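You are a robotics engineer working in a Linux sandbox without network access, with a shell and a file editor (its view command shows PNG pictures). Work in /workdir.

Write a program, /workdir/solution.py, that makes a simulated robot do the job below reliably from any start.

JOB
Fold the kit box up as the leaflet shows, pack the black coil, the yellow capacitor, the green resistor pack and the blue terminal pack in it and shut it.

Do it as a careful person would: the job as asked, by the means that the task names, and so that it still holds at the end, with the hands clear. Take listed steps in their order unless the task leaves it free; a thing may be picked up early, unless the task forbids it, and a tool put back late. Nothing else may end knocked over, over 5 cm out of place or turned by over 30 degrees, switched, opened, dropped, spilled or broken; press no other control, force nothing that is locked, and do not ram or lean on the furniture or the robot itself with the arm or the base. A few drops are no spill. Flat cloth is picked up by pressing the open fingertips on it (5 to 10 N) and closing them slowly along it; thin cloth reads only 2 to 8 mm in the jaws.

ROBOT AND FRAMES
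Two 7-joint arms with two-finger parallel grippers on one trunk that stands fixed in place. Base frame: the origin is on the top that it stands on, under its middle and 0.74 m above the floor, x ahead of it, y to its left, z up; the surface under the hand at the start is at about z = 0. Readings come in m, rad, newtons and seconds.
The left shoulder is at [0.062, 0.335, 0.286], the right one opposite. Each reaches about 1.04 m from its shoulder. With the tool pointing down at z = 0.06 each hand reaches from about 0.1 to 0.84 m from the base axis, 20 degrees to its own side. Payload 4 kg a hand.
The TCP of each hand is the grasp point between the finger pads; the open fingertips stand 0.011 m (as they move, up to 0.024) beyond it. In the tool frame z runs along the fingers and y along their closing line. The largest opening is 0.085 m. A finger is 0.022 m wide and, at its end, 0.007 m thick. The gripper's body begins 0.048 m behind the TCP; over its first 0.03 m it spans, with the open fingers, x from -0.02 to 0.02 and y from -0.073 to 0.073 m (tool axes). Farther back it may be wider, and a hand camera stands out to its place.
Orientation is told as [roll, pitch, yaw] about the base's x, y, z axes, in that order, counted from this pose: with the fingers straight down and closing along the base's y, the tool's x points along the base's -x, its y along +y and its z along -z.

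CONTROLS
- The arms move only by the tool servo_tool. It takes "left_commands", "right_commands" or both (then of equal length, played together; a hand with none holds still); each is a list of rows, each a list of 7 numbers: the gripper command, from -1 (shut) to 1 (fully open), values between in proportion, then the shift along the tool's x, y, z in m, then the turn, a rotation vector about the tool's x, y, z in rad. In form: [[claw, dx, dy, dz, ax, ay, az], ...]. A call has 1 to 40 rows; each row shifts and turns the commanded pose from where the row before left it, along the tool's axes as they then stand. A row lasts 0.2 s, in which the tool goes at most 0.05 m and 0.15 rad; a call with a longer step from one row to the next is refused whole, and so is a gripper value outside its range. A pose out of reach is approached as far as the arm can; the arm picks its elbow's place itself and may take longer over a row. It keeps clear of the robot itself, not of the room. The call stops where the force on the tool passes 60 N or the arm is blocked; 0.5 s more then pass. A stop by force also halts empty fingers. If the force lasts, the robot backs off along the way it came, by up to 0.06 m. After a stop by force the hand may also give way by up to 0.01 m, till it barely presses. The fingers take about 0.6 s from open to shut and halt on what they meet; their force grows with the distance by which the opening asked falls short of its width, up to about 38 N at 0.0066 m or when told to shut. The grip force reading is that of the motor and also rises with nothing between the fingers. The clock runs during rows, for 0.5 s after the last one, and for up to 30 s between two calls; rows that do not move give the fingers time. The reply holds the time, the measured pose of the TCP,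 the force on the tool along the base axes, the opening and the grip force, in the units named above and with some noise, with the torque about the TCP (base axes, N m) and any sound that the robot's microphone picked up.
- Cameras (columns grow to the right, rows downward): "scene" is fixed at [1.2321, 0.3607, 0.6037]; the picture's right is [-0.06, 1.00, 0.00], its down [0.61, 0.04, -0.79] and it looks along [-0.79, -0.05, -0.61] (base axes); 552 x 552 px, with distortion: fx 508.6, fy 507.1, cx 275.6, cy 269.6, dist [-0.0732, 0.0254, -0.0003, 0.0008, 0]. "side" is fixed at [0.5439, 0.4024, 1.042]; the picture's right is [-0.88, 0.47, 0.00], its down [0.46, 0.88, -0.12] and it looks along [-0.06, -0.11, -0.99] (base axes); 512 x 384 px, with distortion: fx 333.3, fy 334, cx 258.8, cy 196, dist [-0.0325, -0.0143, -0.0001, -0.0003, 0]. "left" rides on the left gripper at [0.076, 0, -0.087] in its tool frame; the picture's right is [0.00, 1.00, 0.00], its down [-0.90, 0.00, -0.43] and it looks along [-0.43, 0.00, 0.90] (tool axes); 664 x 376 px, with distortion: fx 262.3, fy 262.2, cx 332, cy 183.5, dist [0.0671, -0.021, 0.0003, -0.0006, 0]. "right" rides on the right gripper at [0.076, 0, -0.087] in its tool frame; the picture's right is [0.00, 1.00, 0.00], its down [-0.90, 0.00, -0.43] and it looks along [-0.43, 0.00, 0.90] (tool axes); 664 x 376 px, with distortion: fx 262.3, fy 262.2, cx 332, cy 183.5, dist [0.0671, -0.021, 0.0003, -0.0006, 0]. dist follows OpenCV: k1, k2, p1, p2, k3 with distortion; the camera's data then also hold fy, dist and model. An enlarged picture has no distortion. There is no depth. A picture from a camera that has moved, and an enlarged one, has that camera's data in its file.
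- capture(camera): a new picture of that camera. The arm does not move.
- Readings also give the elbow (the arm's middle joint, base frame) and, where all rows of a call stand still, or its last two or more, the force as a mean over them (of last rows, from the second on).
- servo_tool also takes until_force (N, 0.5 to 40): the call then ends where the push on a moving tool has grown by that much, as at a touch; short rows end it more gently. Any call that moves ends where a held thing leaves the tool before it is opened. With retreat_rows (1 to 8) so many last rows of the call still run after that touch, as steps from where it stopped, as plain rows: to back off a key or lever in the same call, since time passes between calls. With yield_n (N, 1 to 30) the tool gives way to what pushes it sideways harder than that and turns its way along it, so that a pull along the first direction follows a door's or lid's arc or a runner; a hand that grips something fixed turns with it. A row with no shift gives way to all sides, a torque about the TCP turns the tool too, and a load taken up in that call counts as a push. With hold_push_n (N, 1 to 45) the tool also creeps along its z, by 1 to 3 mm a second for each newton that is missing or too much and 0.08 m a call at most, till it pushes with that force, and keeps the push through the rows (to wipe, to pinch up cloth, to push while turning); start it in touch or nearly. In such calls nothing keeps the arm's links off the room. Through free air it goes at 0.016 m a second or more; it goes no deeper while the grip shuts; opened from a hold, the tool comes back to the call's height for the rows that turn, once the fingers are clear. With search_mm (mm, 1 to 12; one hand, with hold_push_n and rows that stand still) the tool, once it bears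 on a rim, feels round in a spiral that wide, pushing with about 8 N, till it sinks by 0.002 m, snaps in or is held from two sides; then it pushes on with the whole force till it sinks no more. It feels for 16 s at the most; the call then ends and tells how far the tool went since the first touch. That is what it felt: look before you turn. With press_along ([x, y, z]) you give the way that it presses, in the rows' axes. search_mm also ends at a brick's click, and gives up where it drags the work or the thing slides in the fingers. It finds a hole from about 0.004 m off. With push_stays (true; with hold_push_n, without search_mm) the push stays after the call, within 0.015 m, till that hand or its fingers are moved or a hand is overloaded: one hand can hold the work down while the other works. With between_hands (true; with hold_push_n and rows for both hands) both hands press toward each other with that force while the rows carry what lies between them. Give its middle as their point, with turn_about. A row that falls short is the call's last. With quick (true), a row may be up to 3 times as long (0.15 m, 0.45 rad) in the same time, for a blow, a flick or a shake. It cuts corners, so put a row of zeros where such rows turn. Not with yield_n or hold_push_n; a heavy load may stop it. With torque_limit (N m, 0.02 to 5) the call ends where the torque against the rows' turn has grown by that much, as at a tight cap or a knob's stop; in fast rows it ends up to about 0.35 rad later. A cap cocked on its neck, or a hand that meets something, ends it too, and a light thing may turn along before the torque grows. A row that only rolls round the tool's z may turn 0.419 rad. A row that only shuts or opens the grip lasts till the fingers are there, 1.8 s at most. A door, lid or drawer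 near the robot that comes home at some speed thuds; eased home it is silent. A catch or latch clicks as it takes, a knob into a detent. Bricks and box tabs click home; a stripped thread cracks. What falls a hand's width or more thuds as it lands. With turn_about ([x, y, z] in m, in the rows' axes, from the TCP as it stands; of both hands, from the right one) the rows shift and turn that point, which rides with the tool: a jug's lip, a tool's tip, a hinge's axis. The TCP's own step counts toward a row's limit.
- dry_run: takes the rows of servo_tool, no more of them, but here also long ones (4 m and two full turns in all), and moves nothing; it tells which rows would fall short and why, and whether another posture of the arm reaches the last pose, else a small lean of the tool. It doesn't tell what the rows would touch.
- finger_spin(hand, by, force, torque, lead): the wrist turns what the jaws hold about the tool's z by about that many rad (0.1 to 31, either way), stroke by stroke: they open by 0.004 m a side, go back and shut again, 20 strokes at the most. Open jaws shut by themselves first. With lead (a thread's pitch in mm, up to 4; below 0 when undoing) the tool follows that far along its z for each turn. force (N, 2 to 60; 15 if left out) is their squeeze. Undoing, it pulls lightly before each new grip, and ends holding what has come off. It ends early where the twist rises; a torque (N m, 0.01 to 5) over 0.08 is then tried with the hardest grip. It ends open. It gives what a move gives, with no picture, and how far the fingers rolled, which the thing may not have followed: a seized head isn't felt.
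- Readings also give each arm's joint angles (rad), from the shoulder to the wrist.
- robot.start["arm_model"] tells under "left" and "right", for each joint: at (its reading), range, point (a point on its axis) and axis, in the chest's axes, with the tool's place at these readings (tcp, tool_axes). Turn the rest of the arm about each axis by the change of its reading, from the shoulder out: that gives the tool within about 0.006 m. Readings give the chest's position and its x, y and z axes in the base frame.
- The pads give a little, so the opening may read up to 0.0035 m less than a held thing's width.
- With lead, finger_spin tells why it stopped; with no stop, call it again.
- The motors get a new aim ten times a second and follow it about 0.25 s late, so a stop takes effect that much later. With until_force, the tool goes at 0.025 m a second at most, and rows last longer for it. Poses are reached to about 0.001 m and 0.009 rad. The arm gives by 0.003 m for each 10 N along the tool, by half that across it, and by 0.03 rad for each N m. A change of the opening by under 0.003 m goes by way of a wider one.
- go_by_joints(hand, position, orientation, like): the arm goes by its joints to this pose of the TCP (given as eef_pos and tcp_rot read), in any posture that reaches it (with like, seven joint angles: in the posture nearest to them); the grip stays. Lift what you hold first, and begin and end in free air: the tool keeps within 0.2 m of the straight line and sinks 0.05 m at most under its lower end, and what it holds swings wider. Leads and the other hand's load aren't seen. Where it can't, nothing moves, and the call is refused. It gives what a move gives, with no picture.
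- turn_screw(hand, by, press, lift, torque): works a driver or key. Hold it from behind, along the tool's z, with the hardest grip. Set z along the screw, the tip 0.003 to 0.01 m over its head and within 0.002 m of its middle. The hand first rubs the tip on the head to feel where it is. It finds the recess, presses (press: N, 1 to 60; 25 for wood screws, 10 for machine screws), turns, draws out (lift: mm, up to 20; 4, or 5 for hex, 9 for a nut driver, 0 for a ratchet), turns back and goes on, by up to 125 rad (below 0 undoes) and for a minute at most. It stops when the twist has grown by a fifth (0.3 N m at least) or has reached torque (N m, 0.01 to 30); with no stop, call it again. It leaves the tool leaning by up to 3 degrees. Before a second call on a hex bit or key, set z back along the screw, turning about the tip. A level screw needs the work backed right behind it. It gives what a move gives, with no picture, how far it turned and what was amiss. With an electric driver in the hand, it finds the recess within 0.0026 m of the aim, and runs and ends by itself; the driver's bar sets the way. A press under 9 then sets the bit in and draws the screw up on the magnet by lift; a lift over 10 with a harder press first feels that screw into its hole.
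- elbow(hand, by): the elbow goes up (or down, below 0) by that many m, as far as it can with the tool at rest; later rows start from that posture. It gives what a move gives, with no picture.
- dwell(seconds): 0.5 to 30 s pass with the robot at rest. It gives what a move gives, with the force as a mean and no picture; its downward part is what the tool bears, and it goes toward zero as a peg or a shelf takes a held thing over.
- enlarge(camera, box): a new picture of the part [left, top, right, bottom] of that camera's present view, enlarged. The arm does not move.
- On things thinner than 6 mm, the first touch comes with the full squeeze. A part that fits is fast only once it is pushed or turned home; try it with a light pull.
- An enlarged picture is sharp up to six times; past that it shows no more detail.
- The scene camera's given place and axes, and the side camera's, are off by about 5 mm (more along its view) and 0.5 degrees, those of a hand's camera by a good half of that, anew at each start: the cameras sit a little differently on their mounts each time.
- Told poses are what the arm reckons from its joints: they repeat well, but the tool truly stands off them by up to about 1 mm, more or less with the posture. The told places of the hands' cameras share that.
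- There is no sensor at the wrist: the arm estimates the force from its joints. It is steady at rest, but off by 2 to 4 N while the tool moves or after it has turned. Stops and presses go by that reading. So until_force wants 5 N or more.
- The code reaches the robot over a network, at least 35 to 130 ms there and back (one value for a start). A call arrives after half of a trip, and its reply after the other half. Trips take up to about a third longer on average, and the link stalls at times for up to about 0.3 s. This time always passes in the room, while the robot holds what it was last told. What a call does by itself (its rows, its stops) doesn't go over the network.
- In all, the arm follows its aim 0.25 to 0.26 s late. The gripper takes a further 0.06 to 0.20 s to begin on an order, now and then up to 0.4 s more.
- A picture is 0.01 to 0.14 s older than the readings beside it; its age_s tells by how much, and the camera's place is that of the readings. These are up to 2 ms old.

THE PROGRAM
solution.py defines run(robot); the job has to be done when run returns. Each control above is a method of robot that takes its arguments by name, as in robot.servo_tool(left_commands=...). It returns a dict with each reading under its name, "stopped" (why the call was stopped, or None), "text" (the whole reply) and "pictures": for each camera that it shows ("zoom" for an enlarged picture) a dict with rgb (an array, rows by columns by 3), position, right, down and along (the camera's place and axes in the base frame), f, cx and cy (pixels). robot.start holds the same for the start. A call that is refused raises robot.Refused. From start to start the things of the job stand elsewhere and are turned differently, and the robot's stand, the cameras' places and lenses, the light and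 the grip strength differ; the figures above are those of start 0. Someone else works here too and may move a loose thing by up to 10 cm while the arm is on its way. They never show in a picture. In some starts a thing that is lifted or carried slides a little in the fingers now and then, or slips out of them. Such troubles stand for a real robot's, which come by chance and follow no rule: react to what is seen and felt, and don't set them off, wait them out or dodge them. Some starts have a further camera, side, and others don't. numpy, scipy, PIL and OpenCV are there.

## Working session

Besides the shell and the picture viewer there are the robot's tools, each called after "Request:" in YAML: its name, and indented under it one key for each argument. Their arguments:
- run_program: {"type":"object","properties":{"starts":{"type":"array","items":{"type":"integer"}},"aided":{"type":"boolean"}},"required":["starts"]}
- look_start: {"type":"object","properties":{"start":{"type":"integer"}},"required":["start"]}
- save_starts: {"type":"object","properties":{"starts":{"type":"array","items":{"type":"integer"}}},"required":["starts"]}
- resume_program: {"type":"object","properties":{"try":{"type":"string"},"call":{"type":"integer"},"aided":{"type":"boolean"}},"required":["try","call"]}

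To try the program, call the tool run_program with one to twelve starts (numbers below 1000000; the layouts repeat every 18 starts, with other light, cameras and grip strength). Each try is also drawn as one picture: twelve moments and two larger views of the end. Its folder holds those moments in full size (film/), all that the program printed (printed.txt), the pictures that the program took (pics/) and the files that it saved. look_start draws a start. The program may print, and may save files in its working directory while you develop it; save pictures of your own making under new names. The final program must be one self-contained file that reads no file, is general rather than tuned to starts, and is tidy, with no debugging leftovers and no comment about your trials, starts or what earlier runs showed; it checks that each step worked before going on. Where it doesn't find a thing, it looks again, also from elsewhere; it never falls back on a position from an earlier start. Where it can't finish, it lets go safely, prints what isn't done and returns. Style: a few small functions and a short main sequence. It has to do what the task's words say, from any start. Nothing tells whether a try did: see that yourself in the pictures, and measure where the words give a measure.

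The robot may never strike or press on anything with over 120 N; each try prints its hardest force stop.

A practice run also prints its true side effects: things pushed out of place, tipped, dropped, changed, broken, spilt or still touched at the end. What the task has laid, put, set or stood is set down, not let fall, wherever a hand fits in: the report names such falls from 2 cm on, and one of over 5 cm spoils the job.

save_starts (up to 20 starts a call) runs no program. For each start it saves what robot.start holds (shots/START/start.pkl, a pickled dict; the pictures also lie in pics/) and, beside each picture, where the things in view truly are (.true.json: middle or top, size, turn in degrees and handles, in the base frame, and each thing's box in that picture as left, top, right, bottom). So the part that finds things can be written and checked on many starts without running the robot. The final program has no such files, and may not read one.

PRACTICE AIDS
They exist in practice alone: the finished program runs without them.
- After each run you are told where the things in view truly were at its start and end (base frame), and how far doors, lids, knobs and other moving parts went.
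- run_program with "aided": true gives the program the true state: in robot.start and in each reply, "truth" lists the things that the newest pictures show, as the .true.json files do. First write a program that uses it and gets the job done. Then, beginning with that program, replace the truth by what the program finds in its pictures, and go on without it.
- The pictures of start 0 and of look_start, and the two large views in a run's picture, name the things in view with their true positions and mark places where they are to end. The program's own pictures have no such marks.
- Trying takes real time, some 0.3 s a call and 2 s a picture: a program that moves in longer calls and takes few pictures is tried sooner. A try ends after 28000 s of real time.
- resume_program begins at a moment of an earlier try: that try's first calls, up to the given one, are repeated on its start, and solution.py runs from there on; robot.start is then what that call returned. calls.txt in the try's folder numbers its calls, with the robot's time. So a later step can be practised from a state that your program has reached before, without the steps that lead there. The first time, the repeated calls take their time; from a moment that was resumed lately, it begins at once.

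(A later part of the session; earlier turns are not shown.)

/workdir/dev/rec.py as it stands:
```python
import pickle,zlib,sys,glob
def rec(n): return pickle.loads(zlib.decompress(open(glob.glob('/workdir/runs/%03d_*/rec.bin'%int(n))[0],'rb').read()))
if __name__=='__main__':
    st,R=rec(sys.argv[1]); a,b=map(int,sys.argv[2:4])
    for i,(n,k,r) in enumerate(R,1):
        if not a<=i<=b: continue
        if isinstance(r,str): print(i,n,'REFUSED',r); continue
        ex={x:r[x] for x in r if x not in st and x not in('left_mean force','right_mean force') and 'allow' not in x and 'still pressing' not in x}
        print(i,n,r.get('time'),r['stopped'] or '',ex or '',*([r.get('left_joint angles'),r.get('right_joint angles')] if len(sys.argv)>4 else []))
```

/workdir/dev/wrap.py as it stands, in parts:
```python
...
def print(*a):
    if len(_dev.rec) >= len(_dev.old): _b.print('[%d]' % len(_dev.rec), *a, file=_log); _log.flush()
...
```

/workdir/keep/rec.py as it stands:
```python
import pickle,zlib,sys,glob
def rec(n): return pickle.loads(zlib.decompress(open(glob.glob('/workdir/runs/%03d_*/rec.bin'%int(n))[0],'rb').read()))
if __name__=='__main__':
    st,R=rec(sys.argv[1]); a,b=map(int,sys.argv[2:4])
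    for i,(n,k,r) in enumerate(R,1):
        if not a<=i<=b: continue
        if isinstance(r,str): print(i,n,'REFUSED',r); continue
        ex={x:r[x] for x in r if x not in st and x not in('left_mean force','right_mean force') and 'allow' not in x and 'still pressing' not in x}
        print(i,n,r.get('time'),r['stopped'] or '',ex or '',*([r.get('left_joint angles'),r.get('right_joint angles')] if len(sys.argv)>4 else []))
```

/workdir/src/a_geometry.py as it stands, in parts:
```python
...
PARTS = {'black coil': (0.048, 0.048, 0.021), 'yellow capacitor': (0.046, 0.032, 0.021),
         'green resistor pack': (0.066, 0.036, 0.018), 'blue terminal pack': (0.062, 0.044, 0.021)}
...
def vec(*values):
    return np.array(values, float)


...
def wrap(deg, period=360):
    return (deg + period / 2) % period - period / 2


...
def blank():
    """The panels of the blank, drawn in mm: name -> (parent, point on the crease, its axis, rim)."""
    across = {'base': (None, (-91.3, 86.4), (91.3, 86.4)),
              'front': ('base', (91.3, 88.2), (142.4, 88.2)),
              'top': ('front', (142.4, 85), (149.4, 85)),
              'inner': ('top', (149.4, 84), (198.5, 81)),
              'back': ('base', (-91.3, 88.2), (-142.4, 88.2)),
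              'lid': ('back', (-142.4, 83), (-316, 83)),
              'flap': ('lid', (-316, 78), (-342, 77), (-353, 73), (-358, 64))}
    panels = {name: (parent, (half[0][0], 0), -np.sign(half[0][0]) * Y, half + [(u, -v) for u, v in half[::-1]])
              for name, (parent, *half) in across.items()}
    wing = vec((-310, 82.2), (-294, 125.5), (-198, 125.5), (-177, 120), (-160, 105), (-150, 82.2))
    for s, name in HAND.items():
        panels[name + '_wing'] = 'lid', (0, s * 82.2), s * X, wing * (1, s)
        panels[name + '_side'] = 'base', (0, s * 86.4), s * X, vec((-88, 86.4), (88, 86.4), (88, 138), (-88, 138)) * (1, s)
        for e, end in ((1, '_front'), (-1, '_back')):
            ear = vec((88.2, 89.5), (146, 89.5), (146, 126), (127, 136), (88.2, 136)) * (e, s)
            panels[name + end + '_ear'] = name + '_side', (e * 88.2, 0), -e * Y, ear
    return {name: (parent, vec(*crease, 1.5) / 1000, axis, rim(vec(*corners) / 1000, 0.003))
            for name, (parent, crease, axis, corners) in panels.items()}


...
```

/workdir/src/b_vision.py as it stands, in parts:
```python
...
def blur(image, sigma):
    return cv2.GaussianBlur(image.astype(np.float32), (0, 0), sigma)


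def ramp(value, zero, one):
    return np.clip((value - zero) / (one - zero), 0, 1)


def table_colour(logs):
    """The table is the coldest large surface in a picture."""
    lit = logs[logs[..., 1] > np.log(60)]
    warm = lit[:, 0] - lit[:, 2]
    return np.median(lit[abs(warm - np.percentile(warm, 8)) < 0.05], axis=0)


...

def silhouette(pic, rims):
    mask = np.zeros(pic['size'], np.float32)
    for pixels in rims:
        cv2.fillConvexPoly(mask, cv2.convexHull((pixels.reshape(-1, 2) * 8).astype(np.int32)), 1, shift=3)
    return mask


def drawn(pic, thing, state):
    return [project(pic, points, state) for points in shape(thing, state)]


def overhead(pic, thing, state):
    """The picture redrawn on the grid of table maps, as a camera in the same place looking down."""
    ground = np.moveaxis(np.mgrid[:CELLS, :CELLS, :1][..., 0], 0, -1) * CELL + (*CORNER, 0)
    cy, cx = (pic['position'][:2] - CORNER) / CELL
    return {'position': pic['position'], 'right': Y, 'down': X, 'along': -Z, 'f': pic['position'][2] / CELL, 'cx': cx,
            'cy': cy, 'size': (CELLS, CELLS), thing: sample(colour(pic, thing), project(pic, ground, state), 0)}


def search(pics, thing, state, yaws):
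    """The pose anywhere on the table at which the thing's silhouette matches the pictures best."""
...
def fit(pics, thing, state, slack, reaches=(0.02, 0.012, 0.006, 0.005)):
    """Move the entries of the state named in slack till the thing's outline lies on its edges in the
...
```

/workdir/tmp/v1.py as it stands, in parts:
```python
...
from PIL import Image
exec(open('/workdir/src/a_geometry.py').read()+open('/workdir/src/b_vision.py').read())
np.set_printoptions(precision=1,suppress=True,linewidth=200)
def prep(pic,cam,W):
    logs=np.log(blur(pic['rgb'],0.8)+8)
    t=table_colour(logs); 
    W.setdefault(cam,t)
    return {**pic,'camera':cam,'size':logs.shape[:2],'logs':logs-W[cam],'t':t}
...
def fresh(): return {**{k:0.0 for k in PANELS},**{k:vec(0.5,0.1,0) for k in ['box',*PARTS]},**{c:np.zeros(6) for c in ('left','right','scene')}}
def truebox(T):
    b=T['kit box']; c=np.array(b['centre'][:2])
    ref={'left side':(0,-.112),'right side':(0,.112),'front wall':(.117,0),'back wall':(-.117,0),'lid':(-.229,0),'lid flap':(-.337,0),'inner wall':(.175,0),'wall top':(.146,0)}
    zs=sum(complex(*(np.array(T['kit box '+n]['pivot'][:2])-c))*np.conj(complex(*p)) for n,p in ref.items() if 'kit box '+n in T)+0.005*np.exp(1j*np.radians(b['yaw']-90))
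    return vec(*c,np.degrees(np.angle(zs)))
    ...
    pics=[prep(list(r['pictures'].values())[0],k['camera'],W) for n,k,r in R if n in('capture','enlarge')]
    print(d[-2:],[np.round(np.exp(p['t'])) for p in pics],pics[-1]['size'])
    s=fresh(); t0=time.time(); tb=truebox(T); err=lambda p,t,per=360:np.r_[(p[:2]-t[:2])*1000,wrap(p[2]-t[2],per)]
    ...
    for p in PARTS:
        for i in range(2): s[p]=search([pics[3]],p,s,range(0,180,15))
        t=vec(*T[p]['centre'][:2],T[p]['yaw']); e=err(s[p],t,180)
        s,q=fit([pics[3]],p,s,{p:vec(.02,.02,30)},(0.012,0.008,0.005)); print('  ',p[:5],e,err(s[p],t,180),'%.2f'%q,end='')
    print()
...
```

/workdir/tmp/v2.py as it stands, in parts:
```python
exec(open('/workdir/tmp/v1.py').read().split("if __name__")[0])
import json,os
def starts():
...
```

View /workdir/tmp/a.png

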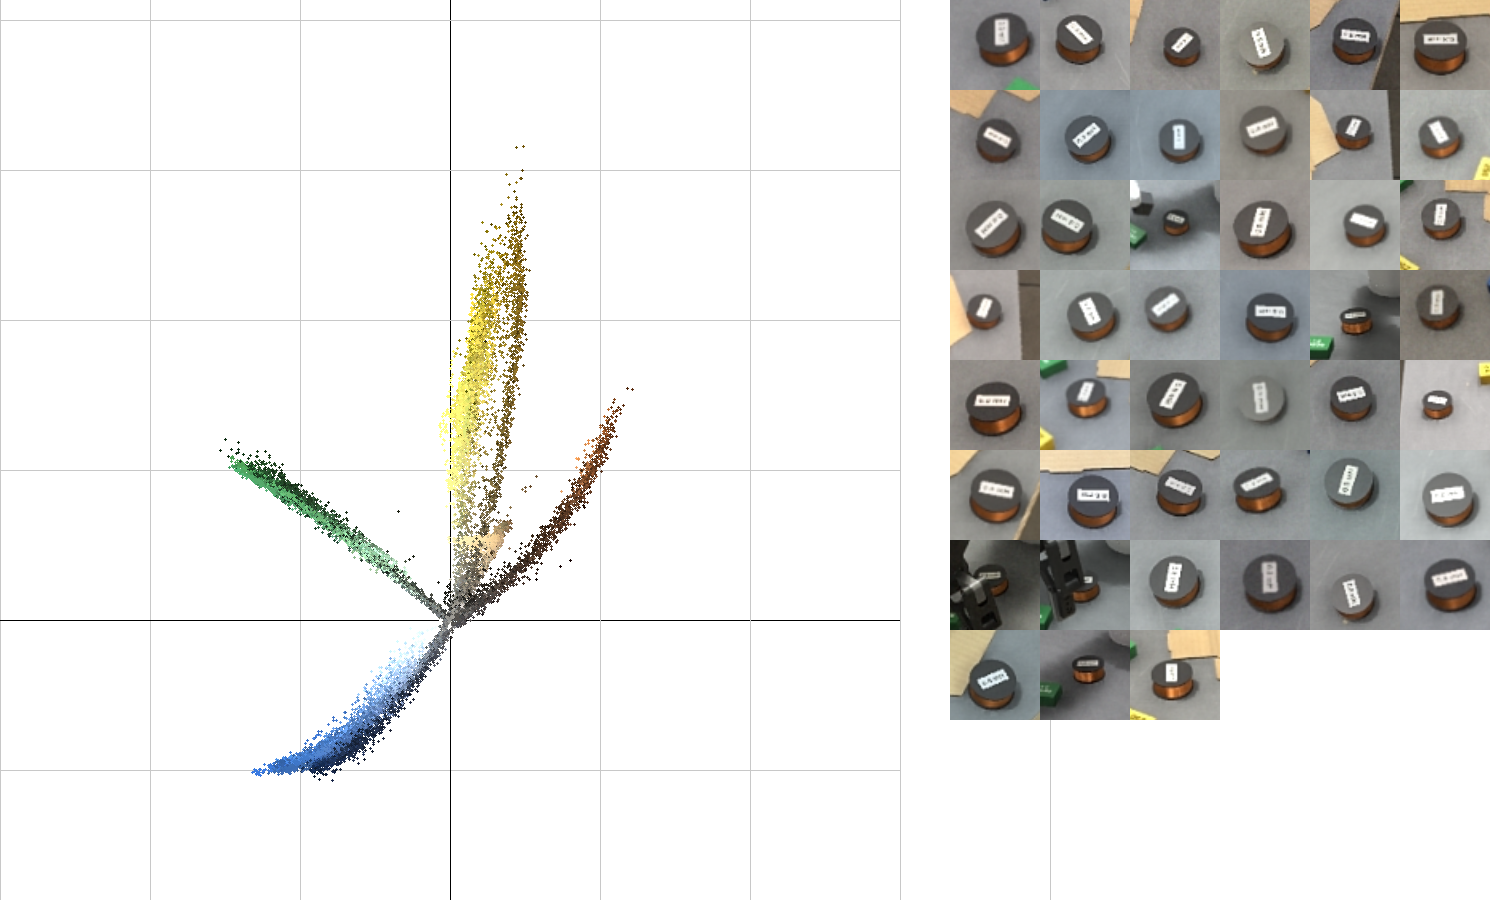

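```bash
cd /workdir && python3 - <<'E'
import re
s=open('src/b_vision.py').read()
a=s.index('def table_colour'); b=s.index('def silhouette')
s=s[:a]+'''def develop(pic, camera, casts):
    """Add log colours relative to the table's, which is the coldest large surface in view."""
    r, g, b = cv2.split(np.log(blur(pic['rgb'], 0.8) + 8))
    lit, warm = g > np.log(70), r - b
    if camera not in casts:
        table = lit & (abs(warm - np.percentile(warm[lit], 8)) < 0.05)
        casts[camera] = np.median((r - g)[table]), np.median((g - b)[table])
    red, green = casts[camera]
    level = np.median(np.r_[g[lit & (abs(warm - red - green) < 0.03)], np.full(2000, np.log(145))])
    return {**pic, 'cx': pic['cx'] - 0.5, 'cy': pic['cy'] - 0.5, 'camera': camera, 'size': g.shape,
            'tones': (r - g - red, g - b - green, g - level)}


def colour(pic, thing):
    """How much each pixel looks like the thing, from 0 to 1."""
    if thing in pic:
        return pic[thing]
    red, green, light = pic['tones']
    if thing == 'table':
        like = (abs(blur(red + green, 1.5)) < 0.06) & (light > -1.2) & (light < 0.3)
    elif thing == 'box':
        like = ramp(green + red / 2, 0.05, 0.29) * ramp(green, 0.6, 0.45) * ramp(red, -0.15, -0.05)
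    else:
        like = {'black coil': ramp(red - 0.6 * green, 0.04, 0.1) * ramp(red, 0.15, 0.3),
                'yellow capacitor': ramp(green - red, 0.25, 0.65) * ramp(red, -0.15, -0.08),
                'green resistor pack': ramp(red, -0.05, -0.3) * ramp(green, 0.03, 0.1),
                'blue terminal pack': ramp(green, -0.1, -0.3) * ramp(red, -0.05, -0.15)}[thing]
        near = ndimage.distance_transform_edt(blur(like, 1) < 0.4) < 0.04 * pic['f'] / pic['position'][2]
        glare = ramp(light, 0.2, 0.4) * ramp(green, 0.2, 0.15)
        like = np.maximum(like, 0.5 * near * (ramp(light, -0.1, -0.6) if thing == 'black coil' else glare))
    pic[thing] = like.astype(np.float32)
    return pic[thing]


'''+s[b:]
open('src/b_vision.py','w').write(s)
s=open('src/a_geometry.py').read()
s=s.replace("(-316, 78), (-342, 77), (-353, 73), (-358, 64))","(-316, 78), (-358, 67))")
open('src/a_geometry.py','w').write(s)
s=open('tmp/v1.py').read()
a=s.index('def prep'); b=s.index('def draw')
s=s[:a]+'prep=develop\n'+s[b:]
s=s.replace("[np.round(np.exp(p['t'])) for p in pics],pics[-1]['size']","").replace("search([pics[3]]","search(pics[:4]").replace("fit([pics[3]]","fit(pics[:4]")
open('tmp/v1.py','w').write(s)
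E
python3 tmp/v1.py; cat > tmp/v3.py <<'E'
exec(open('/workdir/tmp/v2.py').read().split("\nif __name__")[0])
for n,st,T in starts():
    pic=prep(st['pictures']['scene'],'scene',{}); s=fresh(); out=[]
    err=lambda p,t,per=360:np.r_[(p[:2]-t[:2])*1000,wrap(p[2]-t[2],per)]
    s['box']=search([pic],'box',s,range(-180,180,4)); e=err(s['box'],truebox(T))
    if np.hypot(*e[:2])>25 or abs(e[2])>5: out.append(('box',e))
    for p in PARTS:
        for i in range(2): s[p]=search([pic],p,s,range(0,180,15))
        s,q=fit([pic],p,s,{p:vec(.02,.02,30)},(0.012,0.008,0.005)); e=err(s[p],vec(*T[p]['centre'][:2],T[p]['yaw']),180 if 'coil' not in p else 1)
        if np.hypot(*e[:2])>22 or abs(e[2])>8 or q<0.4: out.append((p,e,round(q,2)))
    if out: print(n,n%18,out)
E
python3 tmp/v3.py; cut -c1-200 runs/033_start32/log.txt | head
```

```text
18
  search [-6.  -1.  -1.4] 0.2s fit [-0.8  1.6  0. ] 0.79 0.6s [ 3.1 -1.4 -2.6  1.7 -2.9 -2.2] [ 1.1 -3.5 -4.5  0.3 -1.1  4.1] [-1.8 -1.7 -4.1 -1.7 -1.  -3.1]
   black [ -4.   2. -43.] [ -1.3   2.9 -42.2] 0.53   yello [ 2.  4. -3.] [-0.4  3.4  1.7] 0.59   green [-2.  3. -2.] [-2.1  3.  -0.6] 0.93   blue  [-2.  4.  5.] [-2.2  2.   0.6] 0.86
19
  search [-4.   7.   1.4] 0.2s fit [ 0.2 -0.6 -0.3] 0.87 0.6s [-0.3  2.4  2.   4.2 -1.2  1.1] [ 1.3  0.6  4.1 -1.4 -1.7 -2. ] [ 2.4  0.2 -3.4 -3.3 -4.6  3.1]
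   black [ -1.  -1. -36.] [ -0.1  -1.2 -34.7] 0.67   yello [ 1. -2. -9.] [0.9 0.8 0.2] 0.53   green [-1.  1.  1.] [-0.3 -1.9  0.2] 0.74   blue  [ 2. -0. -5.] [ 0.2 -1.1 -0.4] 0.73
21
  search [11.  14.  -0.3] 0.2s fit [0.6 1.5 0.1] 0.73 0.5s [-0.1  3.8 -1.8  0.4 -1.6 -1.3] [-1.8 -0.4 -4.1  3.   6.2  2.3] [-2.5  3.3 -6.3  6.7 -1.1 -2.7]
   black [ -5.   4. -89.] [ -3.8   2.2 -88.7] 0.56   yello [-0. -1. -4.] [-0.5 -0.3 -0.3] 0.62   green [-1.  2.  3.] [-0.9  1.4 -0.3] 0.76   blue  [-3.  2.  2.] [-1.1  2.   0.2] 0.73
27
  search [1. 8. 0.] 0.2s fit [ 1.3 -0.4 -0.1] 0.79 0.5s [ 1.2  1.4 -4.6 -7.7  3.2  1. ] [-2.4  2.2  6.4 -1.6  2.9  5.2] [ 1.1 -1.8  2.2  3.1 -6.9 -8.3]
   black [2. 0. 9.] [-0.2  0.4 10.5] 0.76   yello [-1.  2. -4.] [-1.   0.5  0.1] 0.63   green [ 2.  0. -4.] [-0.1 -1.3 -0.5] 0.81   blue  [-2.  2. -2.] [-0.7 -0.6 -0.7] 0.81
28
  search [ 9.   8.  -2.1] 0.2s fit [-1.1  0.2 -0. ] 0.85 0.6s [ 1.   1.6 -3.8  4.2 -1.  -4.5] [-0.5  1.4 -2.8  1.3  0.3  7. ] [-4.2  6.6 -5.4  2.7 -1.1 -2.5]
   black [  3.   2. -11.] [ -0.6   0.5 -10.2] 0.43   yello [ 0.  3. -1.] [0.2 1.5 1. ] 0.64   green [-2.  2.  1.] [-1.2  1.5 -0.3] 0.64   blue  [-2.  2.  0.] [-1.2 -0.6 -0.1] 0.84
32
  search [-10.   -2.    1.8] 0.2s fit [1.1 1.  0.1] 0.85 0.5s [ 1.6 -0.2 -2.5 -2.6  2.3 -0.3] [0. 0. 0. 0. 0. 0.] [ 6.7 -5.  -5.6 -3.2  0.1 -2.7]
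   black [ 0.  3. 10.] [ 2.1  2.1 10.1] 0.58   yello [ 3.  0. 25.] [-0.2 -0.3 17.9] 0.35   green [ 3.  2. -7.] [ 1.2 -1.1 -3.8] 0.75   blue  [ 26. -11.  69.] [29.7 -6.  71.1] 0.11
35
  search [10.   8.  -0.5] 0.2s fit [ 2.8 -0.  -0.5] 0.83 0.5s [ 0.9 -2.4  0.2 -2.1  3.8  1.4] [ 1.8  1.8 -4.7  7.9 -5.6  0.1] [-0.2 -1.   3.6  4.8  2.1 -0.8]
   black [  2.   3. -85.] [  0.2   0.5 -84.7] 0.48   yello [2. 1. 8.] [2.7 0.1 5.4] 0.48   green [-1.  2.  4.] [ 1.6 -0.4 -0.8] 0.66   blue  [-0. -2.  6.] [ 0.8 -1.   0.5] 0.62
1 1 [('yellow capacitor', array([ -6.6,  -4.3, -13.3]), np.float64(0.5))]
3 3 [('black coil', array([-0.8,  3.1, -0.1]), np.float64(0.38))]
11 11 [('yellow capacitor', array([ 8.4, -0.5,  9.5]), np.float64(0.54))]
14 14 [('black coil', array([-473. , -215.1,   -0.2]), np.float64(0.5)), ('yellow capacitor', array([  2. , -19. ,  72.5]), np.float64(0.53)), ('blue terminal pack', array([ -1.9, -10.6, -68.6]), np.float64(0.37))]
104 14 [('black coil', array([30.7, 42. ,  0.3]), np.float64(0.5))]
107 17 [('black coil', array([ 220.6, -834.8,   -0. ]), np.float64(0.23))]
109 1 [('black coil', array([ 160.7, -242. ,    0. ]), np.float64(0.18))]
122 14 [('black coil', array([-482.8, -221.3,   -0.1]), np.float64(0.4))]
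140 14 [('black coil', array([-470.2, -198.7,   -0.1]), np.float64(0.39)), ('yellow capacitor', array([ 2.4, -0.1, 11.4]), np.float64(0.54))]
21 3 [('black coil', array([ 6.1, 13.9, -0.1]), np.float64(0.39))]
32 14 [('yellow capacitor', array([-18. , -11.1,  12.2]), np.float64(0.65))]
[1]   joints left [0.14, 0.456, 0.012, 1.29, -0.01, 1.398, 0.047]
[3]    NOTE right hand out of reach, approached as far as the arm can row 8 (row 8: joint 6, 7 at its end (1 is at the shoulder); short by 0.024 m and 0.07 rad)
[3]    stopped: None
[3] [0.202, 0.19, 0.23, 1.728, -0.044, 1.23, -0.888] [1.007, 1.1, 2.197, 1.695, -0.951, 2.049, -3.063]
[8] down -> 0 -0 0.0 l z 13.5 err [0.8 0.4 7.3] F [ 2.2  2.1 23.3] Fo [0. 3. 4.] op 84.8 | 225,102,2 y-4 t0 
[9]    NOTE left hand out of reach, approached as far as the arm can row 2 (row 2: joint 4 at its end (1 is at the shoulder); short by 0.009 m and 0.0 rad)
[9]    stopped: None
[9] (0, -0.03, 0) -> 2 -16 -0.1 l z 11.5 err [0. 0. 0.] F [ 6.9  3.1 15.5] Fo [-0.  2.  4.] op 84.8 | 209,101,2 y-4 t0 
[10] (0, 0, 0) -> 3 -9 -0.1 l z 3.7 err [-2.7  1.6 -2.5] F [-1.4 -1.2  7.9] Fo [0. 4. 4.] op 86.4 | 216,100,2 y-4 t0 
[11] (0.02, 0, 0) -> 15 -8 0.2 l z 3.3 err [-1.3  1.2 -2.9] F [2.8 4.1 7.2] Fo [0. 4. 4.] op 86.4 | 216,88,2 y-4 t0 
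```

```bash
cd /workdir && cat > tmp/v4.py <<'E'
exec(open('/workdir/tmp/v1.py').read().split("if __name__")[0])
rows=[]
for d in sorted(glob.glob('/workdir/runs/033_*')):
    st,R=pickle.loads(zlib.decompress(open(d+'/rec.bin','rb').read())); W={}
    pics=[prep(list(r['pictures'].values())[0],k['camera'],W) for n,k,r in R if n in('capture','enlarge')]
    s=fresh(); ms=[overhead(p,'table',s)['table'] for p in pics[:4]]
    ms.append(np.sum(ms,0)/4); rows.append(np.hstack([m.T[::-1][30:215] for m in ms]))
Image.fromarray((np.vstack(rows)*255).astype(np.uint8)).save('tmp/a.png')
E
python3 tmp/v4.py
```

```text
(no output)
```

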